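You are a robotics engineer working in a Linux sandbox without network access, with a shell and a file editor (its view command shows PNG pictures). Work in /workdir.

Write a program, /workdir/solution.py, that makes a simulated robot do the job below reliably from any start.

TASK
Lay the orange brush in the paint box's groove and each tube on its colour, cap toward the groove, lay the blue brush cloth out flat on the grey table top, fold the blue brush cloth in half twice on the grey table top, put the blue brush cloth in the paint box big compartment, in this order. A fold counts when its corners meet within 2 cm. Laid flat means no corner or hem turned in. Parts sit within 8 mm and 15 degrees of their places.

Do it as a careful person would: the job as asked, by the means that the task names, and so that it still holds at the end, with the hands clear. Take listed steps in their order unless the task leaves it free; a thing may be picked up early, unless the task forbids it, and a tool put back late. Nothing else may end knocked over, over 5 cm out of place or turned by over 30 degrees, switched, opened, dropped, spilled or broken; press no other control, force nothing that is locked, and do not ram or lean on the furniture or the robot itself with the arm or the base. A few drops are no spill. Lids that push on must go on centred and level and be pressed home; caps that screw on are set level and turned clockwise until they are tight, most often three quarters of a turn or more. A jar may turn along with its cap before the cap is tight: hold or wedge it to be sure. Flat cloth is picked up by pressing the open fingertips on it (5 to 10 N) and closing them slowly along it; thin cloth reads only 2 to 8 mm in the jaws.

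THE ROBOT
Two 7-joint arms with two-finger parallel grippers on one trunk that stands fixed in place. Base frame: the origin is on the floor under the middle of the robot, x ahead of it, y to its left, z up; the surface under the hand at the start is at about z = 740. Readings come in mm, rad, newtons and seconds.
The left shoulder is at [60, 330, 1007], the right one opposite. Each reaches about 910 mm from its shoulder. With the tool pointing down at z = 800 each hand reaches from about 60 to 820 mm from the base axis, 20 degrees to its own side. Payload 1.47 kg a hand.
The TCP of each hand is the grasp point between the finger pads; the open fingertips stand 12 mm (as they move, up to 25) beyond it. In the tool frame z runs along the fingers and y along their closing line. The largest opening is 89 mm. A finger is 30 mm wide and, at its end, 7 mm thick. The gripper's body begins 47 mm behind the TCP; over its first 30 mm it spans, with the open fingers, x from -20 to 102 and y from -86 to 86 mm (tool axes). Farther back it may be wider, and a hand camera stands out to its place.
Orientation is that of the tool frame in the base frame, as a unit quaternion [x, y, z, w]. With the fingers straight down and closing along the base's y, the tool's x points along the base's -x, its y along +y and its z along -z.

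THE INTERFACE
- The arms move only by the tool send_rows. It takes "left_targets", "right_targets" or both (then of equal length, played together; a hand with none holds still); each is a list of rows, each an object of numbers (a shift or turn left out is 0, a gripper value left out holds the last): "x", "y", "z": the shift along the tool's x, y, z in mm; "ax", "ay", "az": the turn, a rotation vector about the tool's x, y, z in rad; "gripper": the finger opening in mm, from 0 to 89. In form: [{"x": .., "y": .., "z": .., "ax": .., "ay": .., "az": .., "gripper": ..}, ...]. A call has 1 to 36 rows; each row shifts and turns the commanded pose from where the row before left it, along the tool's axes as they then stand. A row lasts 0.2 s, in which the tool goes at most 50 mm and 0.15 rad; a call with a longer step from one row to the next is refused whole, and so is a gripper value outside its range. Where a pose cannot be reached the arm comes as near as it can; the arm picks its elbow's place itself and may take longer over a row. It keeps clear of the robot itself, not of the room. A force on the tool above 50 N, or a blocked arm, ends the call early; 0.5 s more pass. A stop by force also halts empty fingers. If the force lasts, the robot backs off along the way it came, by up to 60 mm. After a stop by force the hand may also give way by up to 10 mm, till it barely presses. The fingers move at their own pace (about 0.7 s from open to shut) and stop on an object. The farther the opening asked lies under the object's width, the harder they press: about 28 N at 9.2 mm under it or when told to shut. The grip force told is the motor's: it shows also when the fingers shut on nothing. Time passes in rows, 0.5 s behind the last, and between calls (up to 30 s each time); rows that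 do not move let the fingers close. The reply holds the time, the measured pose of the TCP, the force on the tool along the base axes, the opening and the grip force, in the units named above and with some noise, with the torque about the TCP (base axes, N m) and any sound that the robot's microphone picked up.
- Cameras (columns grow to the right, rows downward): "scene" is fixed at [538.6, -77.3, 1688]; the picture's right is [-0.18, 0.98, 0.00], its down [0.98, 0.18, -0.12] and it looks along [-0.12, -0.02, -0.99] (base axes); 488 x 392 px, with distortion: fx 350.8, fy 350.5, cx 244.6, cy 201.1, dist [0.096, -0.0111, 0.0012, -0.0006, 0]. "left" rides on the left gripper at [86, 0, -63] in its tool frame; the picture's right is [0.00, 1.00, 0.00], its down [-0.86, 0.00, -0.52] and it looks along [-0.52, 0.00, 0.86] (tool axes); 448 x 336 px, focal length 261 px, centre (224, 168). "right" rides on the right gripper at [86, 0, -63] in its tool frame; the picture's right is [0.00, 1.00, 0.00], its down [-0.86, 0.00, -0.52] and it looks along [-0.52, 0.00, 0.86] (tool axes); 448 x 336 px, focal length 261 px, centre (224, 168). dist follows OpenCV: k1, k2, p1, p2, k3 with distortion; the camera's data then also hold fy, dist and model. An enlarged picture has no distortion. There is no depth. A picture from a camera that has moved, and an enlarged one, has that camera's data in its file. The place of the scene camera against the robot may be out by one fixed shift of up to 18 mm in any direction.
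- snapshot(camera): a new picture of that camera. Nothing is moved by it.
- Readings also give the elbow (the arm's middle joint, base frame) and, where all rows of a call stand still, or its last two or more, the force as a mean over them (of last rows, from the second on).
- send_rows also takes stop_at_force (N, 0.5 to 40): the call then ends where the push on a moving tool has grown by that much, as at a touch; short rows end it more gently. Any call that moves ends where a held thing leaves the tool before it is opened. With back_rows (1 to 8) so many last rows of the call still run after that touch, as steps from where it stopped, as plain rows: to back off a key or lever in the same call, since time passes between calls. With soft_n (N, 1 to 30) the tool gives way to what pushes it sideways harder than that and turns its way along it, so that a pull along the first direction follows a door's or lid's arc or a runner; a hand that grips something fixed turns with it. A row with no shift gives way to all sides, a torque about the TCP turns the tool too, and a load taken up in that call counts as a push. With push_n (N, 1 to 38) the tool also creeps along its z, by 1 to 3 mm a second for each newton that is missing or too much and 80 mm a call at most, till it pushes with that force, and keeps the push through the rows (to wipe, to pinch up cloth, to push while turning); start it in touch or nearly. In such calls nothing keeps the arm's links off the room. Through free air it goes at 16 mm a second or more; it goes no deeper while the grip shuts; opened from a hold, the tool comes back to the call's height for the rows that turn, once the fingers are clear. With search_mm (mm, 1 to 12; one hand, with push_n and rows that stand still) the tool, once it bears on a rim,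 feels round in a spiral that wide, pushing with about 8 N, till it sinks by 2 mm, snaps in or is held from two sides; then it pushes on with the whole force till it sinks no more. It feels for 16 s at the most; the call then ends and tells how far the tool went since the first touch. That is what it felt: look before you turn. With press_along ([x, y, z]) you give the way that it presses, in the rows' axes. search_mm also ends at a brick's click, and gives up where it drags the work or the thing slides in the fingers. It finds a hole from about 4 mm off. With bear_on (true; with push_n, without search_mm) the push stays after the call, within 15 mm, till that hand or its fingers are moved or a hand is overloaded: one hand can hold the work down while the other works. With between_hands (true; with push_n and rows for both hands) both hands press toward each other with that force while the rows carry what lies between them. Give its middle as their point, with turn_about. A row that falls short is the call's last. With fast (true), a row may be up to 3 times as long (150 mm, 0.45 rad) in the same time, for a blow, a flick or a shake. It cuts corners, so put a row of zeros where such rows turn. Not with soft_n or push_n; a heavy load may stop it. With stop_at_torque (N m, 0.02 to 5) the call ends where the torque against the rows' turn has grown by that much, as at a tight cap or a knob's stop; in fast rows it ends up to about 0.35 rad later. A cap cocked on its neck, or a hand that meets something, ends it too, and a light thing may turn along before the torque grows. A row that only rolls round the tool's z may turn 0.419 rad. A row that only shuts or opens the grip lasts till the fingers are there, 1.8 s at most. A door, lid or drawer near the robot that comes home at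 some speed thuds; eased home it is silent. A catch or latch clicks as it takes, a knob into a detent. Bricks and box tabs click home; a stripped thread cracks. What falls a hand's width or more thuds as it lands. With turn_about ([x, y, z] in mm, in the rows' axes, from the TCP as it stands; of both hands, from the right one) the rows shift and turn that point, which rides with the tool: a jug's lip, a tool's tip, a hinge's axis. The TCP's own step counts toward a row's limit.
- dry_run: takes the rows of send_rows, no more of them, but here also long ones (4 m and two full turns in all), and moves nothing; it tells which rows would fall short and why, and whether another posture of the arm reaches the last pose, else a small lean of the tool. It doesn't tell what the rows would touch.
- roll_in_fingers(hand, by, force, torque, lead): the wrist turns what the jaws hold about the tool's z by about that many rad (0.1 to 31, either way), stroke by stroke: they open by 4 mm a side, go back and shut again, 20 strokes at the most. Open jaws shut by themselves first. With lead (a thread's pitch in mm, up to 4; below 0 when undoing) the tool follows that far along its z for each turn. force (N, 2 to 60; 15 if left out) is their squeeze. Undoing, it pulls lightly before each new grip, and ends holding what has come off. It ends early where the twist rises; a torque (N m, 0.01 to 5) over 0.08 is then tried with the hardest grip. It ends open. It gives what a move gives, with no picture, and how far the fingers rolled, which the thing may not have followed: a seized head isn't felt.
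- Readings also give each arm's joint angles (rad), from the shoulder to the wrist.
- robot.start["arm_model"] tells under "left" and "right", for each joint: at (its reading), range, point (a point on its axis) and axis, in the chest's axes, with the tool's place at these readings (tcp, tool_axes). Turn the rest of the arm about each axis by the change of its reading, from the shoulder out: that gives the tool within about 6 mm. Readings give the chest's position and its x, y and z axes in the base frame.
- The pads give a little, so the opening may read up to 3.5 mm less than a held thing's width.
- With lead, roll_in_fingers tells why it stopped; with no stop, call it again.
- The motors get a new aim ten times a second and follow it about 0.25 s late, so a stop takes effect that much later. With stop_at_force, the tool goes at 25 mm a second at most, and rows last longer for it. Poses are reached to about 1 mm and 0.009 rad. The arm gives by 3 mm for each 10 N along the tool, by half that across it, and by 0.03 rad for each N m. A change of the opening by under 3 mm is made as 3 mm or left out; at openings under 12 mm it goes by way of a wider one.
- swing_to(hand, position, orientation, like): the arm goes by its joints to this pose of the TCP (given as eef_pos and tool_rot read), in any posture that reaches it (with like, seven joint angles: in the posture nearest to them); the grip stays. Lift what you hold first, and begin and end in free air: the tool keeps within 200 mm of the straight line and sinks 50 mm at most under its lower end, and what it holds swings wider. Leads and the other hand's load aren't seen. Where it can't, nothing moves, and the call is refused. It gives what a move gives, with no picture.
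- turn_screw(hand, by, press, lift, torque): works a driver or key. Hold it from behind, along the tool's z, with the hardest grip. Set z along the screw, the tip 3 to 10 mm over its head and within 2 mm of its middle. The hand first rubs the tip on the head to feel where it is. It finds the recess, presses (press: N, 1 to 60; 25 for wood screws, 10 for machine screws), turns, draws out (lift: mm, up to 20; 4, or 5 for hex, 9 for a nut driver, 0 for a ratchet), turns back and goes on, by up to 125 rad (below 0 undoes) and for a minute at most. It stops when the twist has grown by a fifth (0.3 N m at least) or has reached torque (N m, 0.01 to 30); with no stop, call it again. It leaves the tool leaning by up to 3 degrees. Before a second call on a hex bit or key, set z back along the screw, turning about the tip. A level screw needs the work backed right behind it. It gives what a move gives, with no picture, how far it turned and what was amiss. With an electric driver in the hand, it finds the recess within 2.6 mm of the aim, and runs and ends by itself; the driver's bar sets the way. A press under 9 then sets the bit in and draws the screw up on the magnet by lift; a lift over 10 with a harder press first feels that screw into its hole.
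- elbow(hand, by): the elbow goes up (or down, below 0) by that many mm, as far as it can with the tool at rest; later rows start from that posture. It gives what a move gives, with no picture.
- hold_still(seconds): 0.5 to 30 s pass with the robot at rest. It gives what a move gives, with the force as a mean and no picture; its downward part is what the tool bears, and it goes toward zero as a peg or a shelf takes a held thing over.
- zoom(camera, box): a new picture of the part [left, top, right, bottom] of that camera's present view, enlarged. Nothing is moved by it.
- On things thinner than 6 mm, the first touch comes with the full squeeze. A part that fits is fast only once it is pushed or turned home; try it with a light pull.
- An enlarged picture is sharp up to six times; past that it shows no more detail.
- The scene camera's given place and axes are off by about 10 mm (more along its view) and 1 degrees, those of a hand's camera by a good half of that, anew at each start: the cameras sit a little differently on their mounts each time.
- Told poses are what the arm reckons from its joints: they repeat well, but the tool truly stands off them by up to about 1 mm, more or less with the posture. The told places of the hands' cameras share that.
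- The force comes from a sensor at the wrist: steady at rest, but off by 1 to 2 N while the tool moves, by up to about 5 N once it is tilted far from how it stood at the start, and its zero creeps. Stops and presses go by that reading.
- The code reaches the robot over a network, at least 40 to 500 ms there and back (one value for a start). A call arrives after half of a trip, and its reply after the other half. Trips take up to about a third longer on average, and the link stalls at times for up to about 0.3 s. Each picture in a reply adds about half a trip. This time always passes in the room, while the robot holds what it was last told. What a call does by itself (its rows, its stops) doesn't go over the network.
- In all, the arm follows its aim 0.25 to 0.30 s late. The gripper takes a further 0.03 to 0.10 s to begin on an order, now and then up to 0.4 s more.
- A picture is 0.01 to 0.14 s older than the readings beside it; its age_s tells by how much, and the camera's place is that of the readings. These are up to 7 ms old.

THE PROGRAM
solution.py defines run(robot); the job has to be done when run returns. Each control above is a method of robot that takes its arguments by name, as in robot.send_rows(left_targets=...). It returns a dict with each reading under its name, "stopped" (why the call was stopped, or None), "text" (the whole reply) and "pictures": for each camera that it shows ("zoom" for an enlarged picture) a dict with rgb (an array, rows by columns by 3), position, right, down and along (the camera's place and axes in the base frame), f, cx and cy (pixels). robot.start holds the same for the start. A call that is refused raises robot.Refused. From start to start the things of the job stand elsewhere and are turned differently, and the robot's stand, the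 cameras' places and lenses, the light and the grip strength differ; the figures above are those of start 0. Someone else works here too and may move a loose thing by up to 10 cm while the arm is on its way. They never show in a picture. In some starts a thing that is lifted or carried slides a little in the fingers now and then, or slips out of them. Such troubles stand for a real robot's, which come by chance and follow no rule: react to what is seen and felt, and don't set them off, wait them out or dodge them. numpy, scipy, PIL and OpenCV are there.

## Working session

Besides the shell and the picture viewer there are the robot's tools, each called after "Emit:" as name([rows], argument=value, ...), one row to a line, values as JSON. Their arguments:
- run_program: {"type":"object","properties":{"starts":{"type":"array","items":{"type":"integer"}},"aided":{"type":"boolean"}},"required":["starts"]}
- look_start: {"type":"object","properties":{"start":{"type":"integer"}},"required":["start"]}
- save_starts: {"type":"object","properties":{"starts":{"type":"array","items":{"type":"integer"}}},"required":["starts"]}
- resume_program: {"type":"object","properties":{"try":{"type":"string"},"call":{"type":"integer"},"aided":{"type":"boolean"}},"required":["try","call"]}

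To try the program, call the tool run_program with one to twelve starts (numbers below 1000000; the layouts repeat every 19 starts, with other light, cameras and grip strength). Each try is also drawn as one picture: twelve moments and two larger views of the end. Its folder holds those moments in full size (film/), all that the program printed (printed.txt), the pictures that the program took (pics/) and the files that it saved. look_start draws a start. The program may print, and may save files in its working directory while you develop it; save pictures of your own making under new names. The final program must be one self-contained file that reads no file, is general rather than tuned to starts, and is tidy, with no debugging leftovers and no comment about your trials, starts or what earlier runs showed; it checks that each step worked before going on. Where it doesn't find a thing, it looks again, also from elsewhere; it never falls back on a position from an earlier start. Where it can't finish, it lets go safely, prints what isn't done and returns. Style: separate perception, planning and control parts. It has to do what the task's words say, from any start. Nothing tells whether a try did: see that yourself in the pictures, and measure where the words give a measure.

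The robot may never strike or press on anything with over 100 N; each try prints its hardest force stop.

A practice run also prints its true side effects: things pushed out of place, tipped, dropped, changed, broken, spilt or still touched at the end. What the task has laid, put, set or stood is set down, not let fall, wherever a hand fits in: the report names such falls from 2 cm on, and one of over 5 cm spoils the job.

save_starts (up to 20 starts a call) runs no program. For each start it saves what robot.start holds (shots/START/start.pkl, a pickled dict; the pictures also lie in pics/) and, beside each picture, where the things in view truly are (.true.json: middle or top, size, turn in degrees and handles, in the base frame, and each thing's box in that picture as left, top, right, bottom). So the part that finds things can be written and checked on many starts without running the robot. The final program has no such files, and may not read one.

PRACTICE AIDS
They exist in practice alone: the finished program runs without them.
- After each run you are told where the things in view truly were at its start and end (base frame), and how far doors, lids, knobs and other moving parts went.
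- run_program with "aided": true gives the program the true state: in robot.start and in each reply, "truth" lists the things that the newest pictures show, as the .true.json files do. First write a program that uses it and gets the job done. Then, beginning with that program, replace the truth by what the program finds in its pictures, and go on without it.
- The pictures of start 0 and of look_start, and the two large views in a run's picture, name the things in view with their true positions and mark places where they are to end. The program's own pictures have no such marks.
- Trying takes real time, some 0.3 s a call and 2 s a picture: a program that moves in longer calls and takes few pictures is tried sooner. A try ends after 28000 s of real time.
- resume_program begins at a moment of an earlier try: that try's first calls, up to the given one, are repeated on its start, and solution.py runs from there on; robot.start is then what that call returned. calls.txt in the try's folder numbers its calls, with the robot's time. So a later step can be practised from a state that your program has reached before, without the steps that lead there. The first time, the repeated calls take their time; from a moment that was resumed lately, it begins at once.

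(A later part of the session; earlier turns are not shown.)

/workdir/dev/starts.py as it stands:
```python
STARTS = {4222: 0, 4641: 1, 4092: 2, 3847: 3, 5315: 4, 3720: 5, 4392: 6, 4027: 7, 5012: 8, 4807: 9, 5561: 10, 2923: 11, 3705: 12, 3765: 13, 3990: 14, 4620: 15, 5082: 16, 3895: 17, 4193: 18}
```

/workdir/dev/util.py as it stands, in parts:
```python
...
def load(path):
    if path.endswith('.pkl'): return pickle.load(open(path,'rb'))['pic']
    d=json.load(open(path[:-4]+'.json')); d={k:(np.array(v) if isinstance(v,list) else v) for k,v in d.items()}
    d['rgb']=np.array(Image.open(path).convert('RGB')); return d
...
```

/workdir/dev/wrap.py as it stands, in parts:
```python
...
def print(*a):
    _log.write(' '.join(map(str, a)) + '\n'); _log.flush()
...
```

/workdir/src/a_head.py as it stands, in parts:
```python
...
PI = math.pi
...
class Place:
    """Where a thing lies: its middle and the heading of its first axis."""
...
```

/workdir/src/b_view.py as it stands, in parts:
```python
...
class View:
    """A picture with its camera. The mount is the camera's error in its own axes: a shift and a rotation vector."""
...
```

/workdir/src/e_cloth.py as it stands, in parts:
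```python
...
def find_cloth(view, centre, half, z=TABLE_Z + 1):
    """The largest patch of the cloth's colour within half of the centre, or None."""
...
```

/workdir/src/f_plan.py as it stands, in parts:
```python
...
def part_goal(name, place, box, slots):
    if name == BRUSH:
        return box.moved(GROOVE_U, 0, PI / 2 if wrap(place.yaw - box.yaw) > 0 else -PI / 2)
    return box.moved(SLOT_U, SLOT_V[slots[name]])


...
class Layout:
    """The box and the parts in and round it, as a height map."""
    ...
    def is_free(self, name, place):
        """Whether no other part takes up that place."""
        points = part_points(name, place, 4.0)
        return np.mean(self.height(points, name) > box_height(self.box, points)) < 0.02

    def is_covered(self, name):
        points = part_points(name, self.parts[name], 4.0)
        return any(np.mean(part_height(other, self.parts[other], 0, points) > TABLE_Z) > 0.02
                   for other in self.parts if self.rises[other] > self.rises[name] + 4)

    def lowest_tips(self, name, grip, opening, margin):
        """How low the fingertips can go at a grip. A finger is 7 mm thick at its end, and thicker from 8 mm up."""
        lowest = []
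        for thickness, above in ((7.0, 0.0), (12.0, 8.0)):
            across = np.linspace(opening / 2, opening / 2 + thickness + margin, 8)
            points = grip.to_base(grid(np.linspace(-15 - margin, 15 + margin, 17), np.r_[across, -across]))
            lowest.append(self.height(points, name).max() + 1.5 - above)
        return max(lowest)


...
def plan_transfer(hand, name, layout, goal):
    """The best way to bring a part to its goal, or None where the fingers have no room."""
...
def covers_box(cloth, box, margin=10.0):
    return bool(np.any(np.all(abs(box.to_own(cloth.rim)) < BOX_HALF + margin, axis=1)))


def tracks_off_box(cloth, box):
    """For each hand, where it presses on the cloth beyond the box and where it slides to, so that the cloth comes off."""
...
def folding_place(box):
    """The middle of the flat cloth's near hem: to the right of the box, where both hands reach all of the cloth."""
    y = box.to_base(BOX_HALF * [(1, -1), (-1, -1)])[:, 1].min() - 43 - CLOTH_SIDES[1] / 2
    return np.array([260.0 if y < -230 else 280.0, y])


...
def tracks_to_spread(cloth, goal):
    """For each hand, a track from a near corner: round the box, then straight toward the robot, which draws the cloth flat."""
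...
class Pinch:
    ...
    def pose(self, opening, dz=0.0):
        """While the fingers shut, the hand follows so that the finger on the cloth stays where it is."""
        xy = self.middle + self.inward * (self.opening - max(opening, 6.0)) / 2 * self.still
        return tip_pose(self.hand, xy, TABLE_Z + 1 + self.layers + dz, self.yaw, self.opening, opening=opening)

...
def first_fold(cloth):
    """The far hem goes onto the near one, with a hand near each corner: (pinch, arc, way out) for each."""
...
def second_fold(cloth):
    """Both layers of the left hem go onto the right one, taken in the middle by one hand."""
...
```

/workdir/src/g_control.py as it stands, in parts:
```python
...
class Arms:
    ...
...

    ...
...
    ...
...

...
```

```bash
    return [(pinch, *pinch.fold_over(goal, F["height"], F["lean"], F["short"], F["low"]))]


def carry_to_box(cloth, box):
    """The folded cloth is taken by its spine and drawn over the box's wall into the big compartment: (pinch, way)."""
    spine = cloth.corners[[NEAR_LEFT, FAR_LEFT]].mean(0)
    hand = min(HANDS, key=lambda hand: max(distance(p, SHOULDER[hand][:2]) for p in (spine, box.to_base((COMPARTMENT_U, 64)))))
    pinch = Pinch(hand, spine, left_of(unit(cloth.side(FAR_LEFT))), 35, 50, 4, SIDE[hand] * PI)
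    u, v = box.to_own(pinch.middle)
    stations = (((COMPARTMENT_U + u) / 2, v + 70, 50, -0.3), (COMPARTMENT_U + 10, -165, 72, -0.2), (COMPARTMENT_U + 10, 14, 72, 0), (COMPARTMENT_U, 64, 50, 0))
    return pinch, [air_pose(hand, box.to_base((u, v)), TABLE_Z + up, SIDE[hand] * PI + box.yaw + turn) for u, v, up, turn in stations]


E
cat > src/g_control.py <<'E'
# ======================================================================================================================
# Control
# ======================================================================================================================

class Arms:
    """Drives the two hands by poses in the base frame."""

    def __init__(self, robot):
        self.robot = robot
        self.reading = robot.start
        self.aims = {hand: self.pose(hand) for hand in HANDS}

    def pose(self, hand):
        axes = Rotation.from_quat(self.reading[f"{hand}_tool_rot"]).as_matrix()
        p = np.array(self.reading[f"{hand}_eef_pos"], float)
        lean = unit(axes[:2, 2]) * math.acos(min(1.0, -axes[2, 2]))
        yaw = angle_of((lean_matrix(lean).T @ axes)[:, 1]) - PI / 2
        wrist = wrist_middle(hand, p) + SIDE[hand] * self.reading[f"{hand}_joint angles"][6]
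        return Pose(p, wrist + wrap(yaw - wrist), lean)

    def opening(self, hand):
        return self.reading[f"{hand}_opening"]

    @staticmethod
    def rows(poses):
        """The steps from each pose to the next, in the tool's axes."""
        rows = []
        for a, b in zip(poses, poses[1:]):
            step = np.r_[a.axes.T @ (b.p - a.p), Rotation.from_matrix(a.axes.T @ b.axes).as_rotvec()]
            rows.append(dict(zip(("x", "y", "z", "ax", "ay", "az"), step.tolist())))
            if b.opening is not None:
                rows[-1]["gripper"] = float(b.opening)
        return rows

    def play(self, paths, **options):
        """Plays a row for each step of each hand's path. True if nothing stopped them."""
        rows = {hand: self.rows(path) for hand, path in paths.items()}
        count = max(len(r) for r in rows.values())
        size = math.ceil(count / math.ceil(count / 36))
        for first in range(0, count, size):
            self.reading = self.robot.send_rows(**{f"{hand}_targets": r[first:first + size] for hand, r in rows.items()}, **options)
            if self.reading["stopped"]:
                break
        for hand, path in paths.items():
            pose, end = self.pose(hand), path[-1]
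            there = not self.reading["stopped"] and not options and distance(pose.p, end.p) < 2.5 and abs(pose.axes - end.axes).max() < 0.02
            self.aims[hand] = end.raised(0.0) if there else pose
        return not self.reading["stopped"]

    def move(self, ways, step=45.0, **options):
        """Takes the hands through their poses together, by at most step mm a row."""
        paths = {hand: [self.aims[hand]] for hand in ways}
        for stage in zip(*ways.values()):
            legs = [(paths[hand], paths[hand][-1], pose) for hand, pose in zip(ways, stage)]
            count = max(max(distance(a.p, b.p) / step, (abs(b.yaw - a.yaw) + distance(a.lean, b.lean)) / 0.14) for _, a, b in legs)
            count = max(1, math.ceil(count - 1e-6))
            for path, a, b in legs:
                path += [a.toward(b, (k + 1) / count) for k in range(count)]
        return self.play(paths, **options)

    def go(self, hand, *poses, step=45.0, **options):
        return self.move({hand: poses}, step, **options)

    def grip(self, hands, openings, **options):
        return self.play({hand: [self.aims[hand]] + [self.aims[hand].raised(0.0, o) for o in openings] for hand in hands}, **options)

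    def travel(self, goals):
        """Takes the hands to their goals above all that lies on the table. True if they got there."""
        ways = {hand: [self.aims[hand], goal.at_height(max(goal.p[2], HOVER_Z), goal.opening), goal] for hand, goal in goals.items()}
        for hand, (here, *_) in ways.items():
            ways[hand][0] = air_pose(hand, here.p[:2], HOVER_Z, here.yaw) if here.p[2] < HOVER_Z - 10 else here
        self.move(ways)
        if any(distance(self.pose(hand).p, goal.p) > 2.5 for hand, goal in goals.items()):
            self.move({hand: [goal] for hand, goal in goals.items()})
        return all(distance(self.pose(hand).p, goal.p) < 6 for hand, goal in goals.items())

    def rest(self, *hands):
        goals = {hand: rest_pose(hand, self.aims[hand].yaw) for hand in hands}
        goals = {hand: goal for hand, goal in goals.items() if distance(goal.p, self.aims[hand].p) > 10}
        if goals:
            self.travel(goals)

    def alone(self, hand, goal):
        """Takes one hand to its goal, after the other has made way."""
        self.rest(*(other for other in HANDS if other != hand))
        return self.travel({hand: goal})

    # ---- The brush and the tubes ----

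    def take(self, hand, plan, aside=0.0):
        """From above a part: down round it, grip and lift. True if it is in the fingers."""
        pose = Pose(plan.take.p + aside * plan.take.axes[:, 1], plan.take.yaw, plan.take.lean)
        self.go(hand, pose.raised(45, plan.opening), pose.at_height(max(pose.p[2] + 16, RIM_Z + 30)), step=20)
        if not self.go(hand, pose, step=4, stop_at_force=4) and self.pose(hand).p[2] > pose.p[2] + 1.5:
            self.go(hand, pose.raised(45), step=20)
            return False
        self.grip([hand], [plan.width, plan.width - 9.5, plan.width - 9.5])
        if not self.holds(hand, plan):
            self.let_go(hand, plan.opening)
            return False
        return self.go(hand, pose.at_height(plan.carry_z), step=12) and self.holds(hand, plan)

    def holds(self, hand, plan):
        return plan.width - 6.5 < self.opening(hand) < plan.width + 9

    def lay(self, hand, plan):
        """Carries the part low, so that it cannot fall far, and sets it down."""
        if self.go(hand, plan.lay.at_height(plan.carry_z), step=30) and self.holds(hand, plan):
            self.go(hand, plan.lay, step=5, stop_at_force=5)
        self.let_go(hand, max(self.opening(hand), plan.width) + 4.5)

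    def let_go(self, hand, opening):
        self.grip([hand], [opening, opening])
        self.go(hand, self.aims[hand].raised(45), step=15)

    # ---- The cloth ----

    def slide(self, tracks, yaws, step):
        """From above the tracks' starts: presses the shut fingers on the cloth and draws it along them."""
        def on_cloth(hand, xy, dz):
            return tip_pose(hand, xy, TABLE_Z + dz, yaws[hand], 0.0, opening=0.0)

        self.move({hand: [on_cloth(hand, track[0], 35)] for hand, track in tracks.items()}, 25)
        self.move({hand: [on_cloth(hand, track[0], 4)] for hand, track in tracks.items()}, 12)
        self.grip(tracks, [0] * 4, push_n=5)
        dz = {hand: self.aims[hand].p[2] - on_cloth(hand, track[0], 0).p[2] for hand, track in tracks.items()}
        self.move({hand: [on_cloth(hand, xy, dz[hand]) for xy in track[1:]] for hand, track in tracks.items()}, step, push_n=5)
        self.move({hand: [air_pose(hand, self.aims[hand].p[:2], HOVER_Z, yaws[hand])] for hand in tracks}, 30)

    def pinch(self, pinches):
        """From above the hems: presses on them, shuts slowly and lifts a little. Gives the thickness in each hand."""
        hands = [pinch.hand for pinch in pinches]
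        self.move({pinch.hand: [pinch.pose(pinch.opening, 35)] for pinch in pinches}, 25)
        self.move({pinch.hand: [pinch.pose(pinch.opening, 4)] for pinch in pinches}, 12)
        self.grip(hands, [pinches[0].opening] * 5, push_n=7)
        self.play({pinch.hand: pinch.closing() for pinch in pinches}, push_n=7)
        self.move({hand: [self.aims[hand].raised(15)] for hand in hands}, 8)
        return [self.opening(hand) for hand in hands]


E
cat > src/h_job.py <<'E'
# ======================================================================================================================
# The job
# ======================================================================================================================

class Unfinished(Exception):
    """A step cannot be done."""


class Job:
    def __init__(self, robot):
        self.arms = Arms(robot)
        self.eyes = Eyes(robot)
        self.box = None
        self.slots = None
        self.parts = {}

    def look_down(self, hand, xy, height):
        self.arms.alone(hand, camera_pose(hand, np.clip(xy, (380, -550), (680, 550)), height))
        return self.eyes.look(hand)

    def survey(self):
        self.arms.rest(*HANDS)
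        view = self.eyes.look("scene")
        rough = find_box(view, (560, 0), 450, turns(4))
        self.eyes.balanced(view, rough)
        views, guesses = [], []
        for hand in HANDS[::-1]:
            view = self.look_down(hand, rough.xy, 400)
            rough = find_box(view, rough.xy, 70, turns(2, rough.yaw, 0.2))
            views.append(self.eyes.balanced(view, rough))
            for pose in calibration_poses(hand, rough):
                self.arms.travel({hand: pose})
                views.append(self.eyes.look(hand))
            guesses += [rough] * (len(views) - len(guesses))
        self.slots = read_labels(views[0], guesses[0])
        self.box, mounts, misfit = calibrate(views, guesses, self.slots)
        self.eyes.mounts.update(mounts)
        return misfit

    def see_cloth(self, hand, xy):
        view = self.look_down(hand, xy, 520)
        return find_cloth(view, xy, 400)

    def slide_cloth(self, cloth, tracks, yaws, step):
        self.arms.travel({hand: air_pose(hand, tracks[hand][0], HOVER_Z, yaws[hand], OPEN) for hand in HANDS})
        print("still there", [cloth.still_there(self.eyes.look(hand), slack=15) for hand in HANDS])
        self.arms.slide(tracks, yaws, step)

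    def uncover(self):
        cloth = self.see_cloth("left", self.box.to_base((200, -20)))
        self.slide_cloth(cloth, tracks_off_box(cloth, self.box), {"left": PI, "right": 0.4 - PI}, 12)

    def see_layout(self, last):
        view = self.look_down("left", self.box.xy, 400)
        self.box = fit_box(view, self.box)
        parts = {}
        for name in COLOURS + (BRUSH,):
            place = track_part(view, name, self.parts[name]) if name in self.parts else None
            place = place or find_part(view, name, self.box.xy, 200, [] if name == BRUSH else list(parts.values()))
            if place:
                parts[name] = place
        self.parts = parts
        return Layout(self.box, parts, last)

    def stow_parts(self):
        order = [BRUSH] + sorted(COLOURS, key=lambda colour: -abs(SLOT_V[self.slots[colour]]))
        name = None
        for _ in range(14):
            layout = self.see_layout(name)
            goals = {name: part_goal(name, place, self.box, self.slots) for name, place in self.parts.items()}
            todo = [name for name in order if name in goals and not self.parts[name].near(goals[name], 6.5, 0.17)]
            if not todo:
                return
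            name = todo[0]
            plan = plan_transfer("left", name, layout, goals[name])
            self.arms.travel({"left": plan.take.at_height(HOVER_Z + 5, OPEN)})
            place = track_part(self.eyes.look("left"), name, self.parts[name])
            print("hover", name, self.parts[name].xy, place and place.xy, plan.take.p, plan.opening, plan.lay.p)
            if self.arms.take("left", plan):
                self.arms.lay("left", plan)
                self.parts[name] = goals[name]

    def lay_flat(self):
        cloth = self.see_cloth("left", (680, 60))
        goal = folding_place(self.box)
        self.slide_cloth(cloth, tracks_to_spread(cloth, goal), {"left": 1.5 * PI - 0.5, "right": -0.5 * PI}, 20)
        return self.see_cloth("right", goal + (180, 0))

    def fold(self, cloth, plans):
        pinches = [pinch for pinch, _, _ in plans]
        self.arms.travel({pinch.hand: pinch.pose(pinch.opening).at_height(HOVER_Z, OPEN) for pinch in pinches})
        print("still there", [cloth.still_there(self.eyes.look(pinch.hand)) for pinch in pinches])
        print("NOTE openings", self.arms.pinch(pinches))
        self.arms.move({pinch.hand: arc for pinch, arc, _ in plans}, 16)
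        self.arms.move({pinch.hand: out for pinch, _, out in plans}, 12)
        view = self.look_down("right", cloth.corners[:2].mean(0) + (90, 0), 520)
        return find_cloth(view, cloth.centre, 400)

    def put_in_box(self, cloth):
        pinch, way = carry_to_box(cloth, self.box)
        hand = pinch.hand
        self.arms.alone(hand, pinch.pose(pinch.opening).at_height(HOVER_Z, OPEN))
        print("still there", cloth.still_there(self.eyes.look(hand)))
        print("NOTE openings", self.arms.pinch([pinch]))
        self.arms.go(hand, *way, step=14)
        self.arms.grip([hand], [10, 20, 30, 40])
        self.arms.go(hand, self.arms.aims[hand].at_height(HOVER_Z), step=20)
        self.see_layout(None)


def run(robot):
    job = Job(robot)
    print("misfit", job.survey(), job.box.xy, job.box.yaw)
    job.uncover()
    job.stow_parts()
    cloth = job.lay_flat()
    cloth = job.fold(cloth, first_fold(cloth))
    cloth = job.fold(cloth, second_fold(cloth))
    job.put_in_box(cloth)
    job.arms.rest(*HANDS)
E
cat > dev/wrap.py <<'E'


# ---------------- development wrapper ----------------
import pickle, sys, traceback, time
np.set_printoptions(precision=1, suppress=True, linewidth=220)
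_log = open('log.txt', 'w')
def print(*a):
    _log.write(' '.join(map(str, a)) + '\n'); _log.flush()
def _stack():
    f = sys._getframe(2); names = []
    while f and len(names) < 6:
        if not f.f_code.co_name.startswith(('_', '<')): names.append(f.f_code.co_name)
        f = f.f_back
    return names
class Spy:
    def __init__(s, r): s.r = r; s.start = r.start; s.Refused = r.Refused; s.n = 0; s.truth = None; s.t = 0
    def __getattr__(s, name):
        def call(**kw):
            r = getattr(s.r, name)(**kw); s.n += 1; st = _stack(); s.t = r.get('time_s', s.t)
            if name in ('snapshot', 'zoom'):
                pic = r['pictures']['zoom' if name == 'zoom' else kw['camera']]; s.truth = r.get('truth')
                tag = '-'.join([n for n in st if n not in ('look', 'look_down', 'run', 'main', 'call')][:2])
                pickle.dump(dict(pic=pic, truth=s.truth, mounts=JOB[0].eyes.mounts, balances=JOB[0].eyes.balances), open(f"p{s.n:03d}_{kw['camera']}_{tag}.pkl", 'wb'))
                print(f'[{s.n}] PIC', kw['camera'], tag)
            elif name == 'send_rows':
                hs = [h for h in HANDS if h + '_targets' in kw]
                print(f"[{s.n}] t={s.t} {'/'.join(st[1:4])}", *[f"{h[0]} {r[h+'_eef_pos']} F={r[h+'_wrist_force']} o={r[h+'_opening']}" for h in hs])
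                if r['stopped']: print('   STOP', r['stopped'][:140])
                for l in r['text'].split('\n'):
                    if 'short' in l or 'sound' in l.lower(): print('   SHORT', l[:200])
            return r
        return call
JOB = []; SPY = []
_init = Job.__init__
def _job_init(self, robot):
    _init(self, robot); JOB.append(self)
Job.__init__ = _job_init
def _true(name):
    for t in SPY[0].truth or []:
        if t['name'] == name: return t
_fc = find_cloth
def find_cloth(view, *a, **k):
    c = _fc(view, *a, **k); t = _true('blue brush cloth')
    if c is not None:
        print('CLOTH', c.corners.round().astype(int).tolist(), 'len', c.lengths, 'gaps', c.gaps, 'area', round(c.area / np.prod(CLOTH_SIDES), 3), c.whole)
    if t:
        C = np.array(t['own_corners'])
        print('TRUE ', C.astype(int).tolist(), t['top_z'], t['lies_open'], {f'{i}{j}': (round(distance(C[i, :2], C[j, :2])), round(distance(C[i], C[j]))) for i in range(4) for j in range(i + 1, 4) if distance(C[i], C[j]) < 100})
    return c
_sl = Job.see_layout
def _see_layout(self, *a, **k):
    L = _sl(self, *a, **k); out = []
    for n, p in self.parts.items():
        t = _true('orange brush' if n == BRUSH else n + ' small tube')
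        out.append(f"{n}:{p.xy.round().astype(int).tolist()},{math.degrees(wrap(p.yaw)):.0f}" + (f" e{(p.xy - t['centre'][:2]).round().astype(int).tolist()}" if t else ''))
    print('LAYOUT', self.box.xy, f'{math.degrees(self.box.yaw):.1f}', ' '.join(out).replace(', ', ','))
    return L
Job.see_layout = _see_layout
_run = run
def run(robot):
    spy = Spy(robot); SPY.append(spy)
    try: globals().get('experiment', _run)(spy)
    except Exception: print(traceback.format_exc())
E
cat > dev/x1.py <<'E'
#        inset still height lean short low | still2 height lean short
VAR = {0: (18, 1, 110, 0, 37, 7, 1, 110, 0.6, 42), 1: (35, 1, 110, 0, 37, 7, 1, 110, 0.6, 42), 2: (50, 1, 110, 0, 37, 7, 1, 110, 0.6, 46), 3: (65, 1, 110, 0, 37, 7, 1, 110, 0.6, 46),
       4: (35, 0, 110, 0, 37, 7, 0, 110, 0.6, 42), 6: (50, 0, 110, 0, 37, 7, 0, 110, 0.6, 42), 7: (65, 0, 110, 0, 37, 7, 0, 110, 0.6, 46), 9: (35, 1, 110, 0.4, 37, 7, 1, 100, 0.6, 42),
       10: (50, 1, 110, 0.4, 37, 7, 1, 100, 0.6, 46), 11: (65, 1, 110, 0.4, 37, 7, 1, 120, 0.6, 42), 12: (50, 1, 130, 0.4, 37, 7, 1, 120, 0.6, 46), 18: (80, 1, 110, 0.4, 37, 7, 1, 110, 0.8, 42)}
def experiment(robot):
    st = STARTS[int(robot.start['left_eef_pos'][0] * 10)]; v = VAR[st]; print('NOTE', v)
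    FOLD1.update(zip(('inset', 'still', 'height', 'lean', 'short', 'low'), v)); FOLD2.update(zip(('still', 'height', 'lean', 'short'), v[6:]))
    job = Job(robot)
    print("misfit", job.survey(), job.box.xy, job.box.yaw)
    job.uncover()
    if st in (0, 3, 4, 12): job.stow_parts()
    else: job.see_layout(None)
    cloth = job.lay_flat()
    cloth = job.fold(cloth, first_fold(cloth))
    cloth = job.fold(cloth, second_fold(cloth))
    job.put_in_box(cloth)
    find_cloth(job.eyes.look('left'), job.box.xy, 300)
E
cat > dev/build.sh <<'E'
#!/bin/bash
# build.sh [extra files]: solution.py = src + wrapper + extras ; build.sh final: src alone
cd /workdir
if [ "$1" = final ]; then cat src/*.py > solution.py; else cat src/*.py dev/wrap.py "$@" > solution.py; fi
python -c "import ast;ast.parse(open('/workdir/solution.py').read())" && wc -l solution.py
E
chmod +x dev/build.sh; dev/build.sh dev/starts.py dev/x1.py; python dev/calt.py | cut -c1-150; python dev/partt.py parts '*_over' all | cut -c1-100
```

```text
1267 solution.py
011_start5 [-20.41  24.01] [1.8 1.2 1.4 0.8] [2.  1.1 1.3 1.2] [0.95 1.   1.01] [4, 4, 4, 4, 4, 2] box [-0.65 -0.12] -0.50 res 0.72 0.5s [ 3.43 -3.76 
013_start0 [-15.57 -31.07] [1.5 1.1 1.6 0.9] [1.7 1.2 1.6 0.8] [0.98 1.   0.99] [4, 4, 4, 4, 4, 3] box [-1.55 -0.32] -0.34 res 0.63 0.5s [0.38 0.98 6.
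013_start10 [-26.26  14.39] [1.8 1.2 1.5 1.6] [2.  1.1 1.7 1.1] [0.98 1.   0.99] [4, 4, 4, 4, 4, 4] box [-0.94 -0.68] -0.45 res 0.46 0.4s [ 5.64  1.56
013_start12 [-9.69  9.7 ] [2.1 1.2 1.7 1.1] [1.6 1.2 1.2 1. ] [0.99 1.   1.  ] [4, 4, 4, 4, 4, 3] box [-1.39  0.25] -0.41 res 0.60 0.4s [-3.31 -5.5  -
013_start15 [-8.36  7.07] [2.  1.2 1.3 0.8] [2.  1.1 0.9 0.5] [1.1  1.   0.92] [4, 3, 3, 4, 4, 2] box [-0.34 -1.08] -0.65 res 0.62 0.5s [  3.07  -7.52
013_start3 [ 12.01 -14.32] [1.8 1.1 1.8 0.9] [1.8 1.  1.3 0.8] [1.02 1.   0.99] [4, 4, 4, 4, 4, 3] box [-1.85 -0.44] -0.23 res 0.58 0.5s [-0.78  2.23 
013_start4 [-0.75 -3.72] [1.6 1.2 0.6 0.7] [2.4 0.9 1.4 1. ] [0.97 1.   1.03] [4, 4, 3, 4, 4, 3] box [-1.46  1.54] -0.02 res 0.91 0.5s [-3.34  3.18 -7
013_start7 [-4.78  3.66] [1.9 1.2 1.7 0.8] [1.8 1.1 1.3 0.7] [1.03 1.   0.98] [4, 4, 4, 4, 4, 3] box [-1.63  0.32] 0.14 res 0.89 0.5s [-4.35 -0.51  3.
013_start9 [-28.45  20.34] [2.1 1.2 1.7 1.1] [1.8 0.9 1.3 1. ] [0.99 1.   1.01] [4, 4, 4, 4, 4, 3] box [-0.55 -0.42] -0.61 res 0.47 0.6s [-4.52 -5.1  
parts white 9 mean [-0.7  0.1 -1.3  7.1  1.3  1.4  1.6  6.1] sd [0.6 0.8 0.3] min [6.8 1.2 1.3 1.6 5
parts yellow 9 mean [ 0.3 -0.1 -1.1  7.2  1.5  1.4  1.6  2.3] sd [0.6 0.4 0.8] min [6.  1.3 1.  1.4 
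parts red 9 mean [-0.6  0.4 -0.1  7.   1.1  1.8  1.6  3. ] sd [0.6 0.4 0.5] min [6.7 1.  1.7 1.6 2.7
parts green 9 mean [-0.8  0.8  0.   6.6  1.6  1.3  1.2  2.4] sd [0.6 0.8 0.3] min [6.1 1.4 1.1 1.2 2
parts blue 9 mean [ 0.   0.1 -0.7  7.6  1.4  1.7  1.6  2.9] sd [0.5 0.4 0.4] min [7.2 1.2 1.7 1.6 2.
parts black 9 mean [-0.5  0.6 -0.   6.8  1.4  1.4  1.4  2.9] sd [0.7 0.7 0.4] min [6.1 1.3 1.2 1.2 2
parts brush 4 mean [ 0.2  0.5 -0.4  2.9  1.   0.7  0.8] sd [0.4 0.5 0.4] min [2.2 0.7 0.6 0.7]
*_over brush 13 mean [-0.5 -0.3 -0.3  5.7  1.3  1.2  1.1] sd [0.9 0.6 0.4] min [5.  1.2 1.  1. ]
*_over black 10 mean [ 0.2  0.  -0.5  6.3  1.3  1.4  1.3  2.7] sd [1.7 0.7 0.4] min [3.8 0.6 1.2 1. 
*_over white 9 mean [ 0.  -0.2 -0.9  7.4  1.3  1.5  1.7  5.9] sd [1.1 0.9 0.5] min [7.1 1.3 1.4 1.6 
*_over blue 9 mean [ 1.2  0.5 -0.5  8.2  1.6  1.9  1.6  3.1] sd [0.7 0.8 0.6] min [8.  1.5 1.9 1.6 2
*_over yellow 9 mean [ 1.4  0.3 -0.2  8.1  1.6  1.8  1.6  3.2] sd [0.8 0.7 0.7] min [7.9 1.5 1.7 1.6
*_over green 9 mean [ 0.9  0.2 -0.4  5.7  1.4  1.2  1.1  2.4] sd [0.8 0.7 0.4] min [5.  1.3 1.  1.  
*_over red 9 mean [ 1.4  0.6 -0.1  8.1  1.6  1.9  1.6  3.1] sd [0.9 0.6 0.4] min [7.9 1.5 1.7 1.6 3.
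all yellow 9 mean [ 0.8  0.2 -0.9  7.9  2.2  1.4  1.6  2.8] sd [0.9 0.7 0.3] min [7.2 1.7 1.1 1.6 2.
all red 9 mean [ 0.7  0.3 -0.6  8.3  2.2  1.6  1.6  3. ] sd [0.9 0.5 0.7] min [7.8 1.7 1.5 1.6 2.7]
all green 9 mean [ 0.2  0.4 -0.5  7.9  2.   1.6  1.5  2.9] sd [0.5 0.7 0.4] min [5.5 1.2 1.1 1.3 2.3
all blue 9 mean [-0.   0.3 -0.5  8.3  2.1  1.7  1.6  2.9] sd [0.5 0.3 0.2] min [7.7 1.6 1.5 1.6 2.7]
all black 5 mean [-0.4  0.1 -0.3  8.5  2.1  1.9  1.6  3.3] sd [0.6 0.6 0.3] min [8.  1.7 1.7 1.6 3. 
all brush 8 mean [ 0.4  0.6 -0.8  3.4  1.2  0.7  0.9] sd [1.  0.7 0.6] min [2.5 1.1 0.6 0.7]
all white 4 mean [1.2 0.3 0.7 9.1 2.4 2.9 1.6 7.7] sd [0.9 0.3 0.6] min [9.  2.2 2.8 1.6 7.3]
```

```bash
cd /workdir && cat > dev/plant.py <<'E'
import sys,glob,pickle,time,re
exec(''.join(open(f).read() for f in sorted(glob.glob('src/*.py'))))
np.set_printoptions(precision=1,suppress=True,linewidth=200)
for y0 in (80,230):
    box=Place((438,y0),0); slots=dict(black=0,blue=1,green=2,red=3,yellow=4,white=5)
    parts={'brush':Place((589,y0),-PI/2)}
    for x,a,b in ((444,'yellow','green'),(496,'blue','black'),(548,'red','white')):
        parts[a]=Place((x,y0-66),PI/2); parts[b]=Place((x,y0+66),-PI/2)
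    for n in ['brush','black','white','blue','yellow','green','red']:
        t=time.time(); L=Layout(box,parts,None); g=part_goal(n,parts[n],box,slots); p=plan_transfer('left',n,L,g)
        print(n,{k:round(v) for k,v in L.rises.items() if abs(v)>0.5},L.is_free(n,g),L.is_covered(n),p and (p.take.p,round(math.degrees(p.take.yaw)),p.take.lean,p.opening,p.width,p.lay.p,round(math.degrees(p.lay.yaw))),round(time.time()-t,2))
        parts[n]=g
    L=Layout(box,parts,None)
    for n in parts:
        p=plan_transfer('left',n,L,parts[n]); print('  again',n,p and (p.take.p,p.opening,p.lay.p))
M=pickle.load(open('v/cal.pkl','rb'))
for d in ['runs/013_start3','runs/013_start0']:
  m,bal,y0=M[d]
  for tag in ('cloth','slid','flat','fold1','fold2'):
    D=pickle.load(open(sorted(glob.glob(d+f'/p*scene_{tag}.pkl'))[-1],'rb')); v=View('scene',D['pic'],np.zeros(6),bal['scene'])
    c=find_cloth(v,(570,-100),600); T=[t for t in D['truth'] if 'cloth' in t['name']][0]
    print(tag,c.corners.round().tolist(),c.lengths,c.gaps,c.whole,np.array(T['own_corners'])[:,:2].tolist())
    box=Place((438,y0),0)
    if tag=='cloth': print(covers_box(c,box),tracks_off_box(c,box))
    if tag=='slid': print(np.array(tracks_to_spread(c,folding_place(box))['left']).T)
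    if tag=='flat': print([(p.pose(49).p,p.yaw,a[-1].p) for p,a,o in first_fold(c)])
    if tag=='fold1': print([(p.pose(49).p,p.yaw,a[-1].p) for p,a,o in second_fold(c)])
    if tag=='fold2': p,w=carry_to_box(c,box); print(p.hand,p.pose(50).p,p.yaw,[(q.p,round(q.yaw,1)) for q in w])
E
python dev/plant.py | sed 's/array//g; s/np.float64//g'
```

```text
brush {} True False (([585.9,  80. , 774.4]), 90, ([ 0., -0.]), 20.0, 13.0, ([399. ,  80. , 780.4]), 90) 0.04
black {} True False (([496. , 130. , 776.8]), 90, ([ 0., -0.]), 39.30909090909091, 27.309090909090912, ([341. , -23.8, 784.3]), 184) 0.06
white {} True False (([548. , 130. , 776.8]), 90, ([ 0., -0.]), 39.30909090909091, 27.309090909090912, ([341. , 183.8, 784.3]), 176) 0.06
blue {} True False (([496. ,  30. , 776.8]), 270, ([ 0., -0.]), 39.30909090909091, 27.309090909090912, ([341. ,  14.8, 780.3]), 180) 0.06
yellow {} True False (([444. ,  30. , 776.8]), 270, ([ 0., -0.]), 39.30909090909091, 27.309090909090912, ([341. , 145.2, 780.3]), 180) 0.06
green {} True False (([444. , 130. , 776.8]), 90, ([ 0., -0.]), 39.30909090909091, 27.309090909090912, ([341. ,  58.2, 780.3]), 180) 0.06
red {} True False (([548. ,  30. , 776.8]), 270, ([ 0., -0.]), 39.30909090909091, 27.309090909090912, ([341. , 101.8, 780.3]), 180) 0.06
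  again brush None
  again yellow (([341. , 145.2, 780.3]), 35.30909090909091, ([341. , 145.2, 781.3]))
  again green (([341. ,  58.2, 780.3]), 35.30909090909091, ([341. ,  58.2, 781.3]))
  again blue (([341. ,  14.8, 780.3]), 35.30909090909091, ([341. ,  14.8, 781.3]))
  again black (([317. , -34.1, 780.1]), 42.23896103896104, ([317. , -28.8, 792.1]))
  again red (([341. , 101.8, 780.3]), 35.30909090909091, ([341. , 101.8, 781.3]))
  again white (([317. , 194.2, 780.1]), 42.23896103896104, ([317. , 188.8, 792.1]))
brush {} True False (([585.9, 230. , 774.4]), 90, ([ 0., -0.]), 20.0, 13.0, ([399. , 230. , 780.4]), 90) 0.04
black {} True False (([496. , 280. , 776.8]), 90, ([ 0., -0.]), 39.30909090909091, 27.309090909090912, ([341. , 126.2, 784.3]), 184) 0.06
white {} True False (([548. , 280. , 776.8]), 90, ([ 0., -0.]), 39.30909090909091, 27.309090909090912, ([341. , 333.8, 784.3]), 176) 0.06
blue {} True False (([496. , 180. , 776.8]), 270, ([ 0., -0.]), 39.30909090909091, 27.309090909090912, ([341. , 164.8, 780.3]), 180) 0.06
yellow {} True False (([444. , 180. , 776.8]), 270, ([ 0., -0.]), 39.30909090909091, 27.309090909090912, ([341. , 295.2, 780.3]), 180) 0.05
green {} True False (([444. , 280. , 776.8]), 90, ([ 0., -0.]), 39.30909090909091, 27.309090909090912, ([341. , 208.2, 780.3]), 180) 0.06
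red {} True False (([548. , 180. , 776.8]), 270, ([ 0., -0.]), 39.30909090909091, 27.309090909090912, ([341. , 251.8, 780.3]), 180) 0.06
  again brush None
  again yellow (([341. , 295.2, 780.3]), 35.30909090909091, ([341. , 295.2, 781.3]))
  again green (([341. , 208.2, 780.3]), 35.30909090909091, ([341. , 208.2, 781.3]))
  again blue (([341. , 164.8, 780.3]), 35.30909090909091, ([341. , 164.8, 781.3]))
  again black (([317. , 115.8, 780.1]), 42.23896103896104, ([317. , 121.2, 792.1]))
  again red (([341. , 251.8, 780.3]), 35.30909090909091, ([341. , 251.8, 781.3]))
  again white (([317. , 344.1, 780.1]), 42.23896103896104, ([317. , 338.8, 792.1]))
cloth [[584.0, 357.0], [618.0, 39.0], [879.0, 66.0], [844.0, 360.0]] [319.7 262.2 296.  260.3] [16.4  8.   4.7  3.4] False [[576.0, 348.0], [597.0, 60.0], [928.0, 82.0], [923.0, 381.0]]
True {'left': [([685.5, 313.6]), ([769.4, 197.6])], 'right': [([680.4,  91.2]), ([730.1, -24.8])]}
slid [[675.0, 227.0], [678.0, -84.0], [892.0, -84.0], [862.0, 218.0]] [311.8 214.7 303.  188.2] [5.9 4.1 4.7 4.7] False [[657.0, 233.0], [656.0, -69.0], [941.0, -64.0], [936.0, 234.0]]
[[694.7 694.1 687.8 670.3 635.9 300. ]
 [204.3  99.3  45.9  28.3  30.4  29.5]]
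flat [[292.0, 48.0], [294.0, -262.0], [665.0, -260.0], [663.0, 48.0]] [310.2 370.8 308.1 370.6] [6.4 5.4 3.6 3.7] True [[281.0, 62.0], [278.0, -239.0], [640.0, -243.0], [644.0, 58.0]]
[(([647.3,  12.6, 764.7]), 4.714419706550478, ([329.2,  11.9, 771.6])), (([ 649.3, -225.5,  764.7]), -1.5687656006291082, ([ 331. , -226.2,  771.6]))]
fold1 [[478.0, 42.0], [476.0, -271.0], [662.0, -260.0], [660.0, 49.0]] [313.4 186.3 309.8 182.3] [7.4 7.1 3.8 3.9] True [[641.0, 54.0], [633.0, -238.0], [639.0, -241.0], [639.0, 59.0]]
[(([576. ,  26.4, 764.6]), -3.1410167501607837, ([ 574.1, -237.6,  776. ]))]
fold2 [[477.0, 40.0], [486.0, -107.0], [674.0, -106.0], [664.0, 49.0]] [147.2 187.8 154.9 187.5] [7.9 4.5 3.8 5.5] True [[642.0, 56.0], [641.0, 55.0], [643.0, 48.0], [639.0, 60.0]]
left [571.3  34.6 767.6] 3.1859192970405417 [(([541.6, 104.6, 790. ]), 2.8), (([522.,  65., 812.]), 2.9), (([522., 244., 812.]), 3.1), (([512., 294., 790.]), 3.1)]
cloth [[548.0, 184.0], [502.0, -111.0], [862.0, -182.0], [868.0, 122.0]] [299.  367.  304.5 326.2] [6.3 3.1 3.7 7.5] False [[559.0, 201.0], [513.0, -79.0], [867.0, -151.0], [907.0, 149.0]]
True {'left': [([676.4, 113.4]), ([796.1,  53.4])], 'right': [([ 693.7, -103.3]), ([ 859.9, -163.3])]}
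slid [[646.0, 99.0], [662.0, -211.0], [926.0, -200.0], [874.0, 88.0]] [310.4 264.2 292.5 229.2] [4.7 2.1 4.7 4.7] False [[656.0, 124.0], [667.0, -178.0], [933.0, -167.0], [934.0, 130.0]]
[[ 666.7  667.1  661.9  645.5  612.2  280. ]
 [  76.1  -42.  -101.9 -121.8 -119.8 -120.5]]
flat [[263.0, -120.0], [263.0, -434.0], [634.0, -436.0], [635.0, -125.0]] [314.  371.7 310.8 372.1] [5.5 4.7 2.1 4.2] True [[281.0, -89.0], [280.0, -392.0], [641.0, -400.0], [644.0, -96.0]]
[(([ 617.5, -157.9,  769.2]), 4.702289886561388, ([ 300.3, -156.8,  771.6])), (([ 619.1, -400.8,  764.7]), -1.580895420618198, ([ 299.8, -397.6,  771.6]))]
fold1 [[431.0, -131.0], [428.0, -443.0], [612.0, -434.0], [609.0, -122.0]] [312.4 184.3 312.6 178.2] [7.8 3.6 3.4 4.6] True [[623.0, -98.0], [616.0, -393.0], [620.0, -396.0], [617.0, -94.0]]
[(([ 528.8, -145.3,  764.6]), -3.141441772960759, ([ 525.8, -410.3,  776. ]))]
fold2 [[432.0, -150.0], [436.0, -302.0], [624.0, -295.0], [611.0, -139.0]] [153.1 187.3 156.8 179.8] [6.7 4.3 3.  3.9] True [[623.0, -113.0], [617.0, -115.0], [618.0, -123.0], [617.0, -109.0]]
right [ 521.9 -154.1  767.6] -3.0815095759548727 [(([516.9, -84.1, 790. ]), -3.4), (([522., -85., 812.]), -3.3), (([522.,  94., 812.]), -3.1), (([512., 144., 790.]), -3.1)]
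```

```bash
cd /workdir && python - <<'E'
s=open('src/f_plan.py').read()
s=s.replace("across = np.linspace(opening / 2, opening / 2 + thickness + margin, 8)","across = np.linspace(0.3 * opening, opening / 2 + thickness + margin, 12)")
s=s.replace('"""How low the fingertips can go at a grip. A finger is 7 mm thick at its end, and thicker from 8 mm up."""','"""How low the fingertips can go and shut at a grip. A finger is 7 mm thick at its end, more from 8 mm up."""')
open('src/f_plan.py','w').write(s)
E
python dev/plant.py | sed 's/array//g; s/np.float64//g' | head -14; dev/build.sh dev/starts.py dev/x1.py
```

```text
brush {} True False (([585.9,  80. , 774.4]), 90, ([ 0., -0.]), 20.0, 13.0, ([399. ,  80. , 780.4]), 90) 0.04
black {} True False (([496. , 130. , 776.8]), 90, ([ 0., -0.]), 39.30909090909091, 27.309090909090912, ([341. , -23.8, 784.3]), 184) 0.07
white {} True False (([548. , 130. , 776.8]), 90, ([ 0., -0.]), 39.30909090909091, 27.309090909090912, ([341. , 183.8, 784.3]), 176) 0.06
blue {} True False (([496. ,  30. , 776.8]), 270, ([ 0., -0.]), 39.30909090909091, 27.309090909090912, ([341. ,  14.8, 780.3]), 180) 0.06
yellow {} True False (([444. ,  30. , 776.8]), 270, ([ 0., -0.]), 39.30909090909091, 27.309090909090912, ([341. , 145.2, 780.3]), 180) 0.07
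green {} True False (([444. , 130. , 776.8]), 90, ([ 0., -0.]), 39.30909090909091, 27.309090909090912, ([341. ,  58.2, 780.3]), 180) 0.07
red {} True False (([548. ,  30. , 776.8]), 270, ([ 0., -0.]), 39.30909090909091, 27.309090909090912, ([341. , 101.8, 780.3]), 180) 0.06
  again brush None
  again yellow (([341. , 145.2, 780.3]), 35.30909090909091, ([341. , 145.2, 781.3]))
  again green (([341. ,  58.2, 780.3]), 35.30909090909091, ([341. ,  58.2, 781.3]))
  again blue (([341. ,  14.8, 780.3]), 35.30909090909091, ([341. ,  14.8, 781.3]))
  again black None
  again red (([341. , 101.8, 780.3]), 35.30909090909091, ([341. , 101.8, 781.3]))
  again white None
1267 solution.py
```

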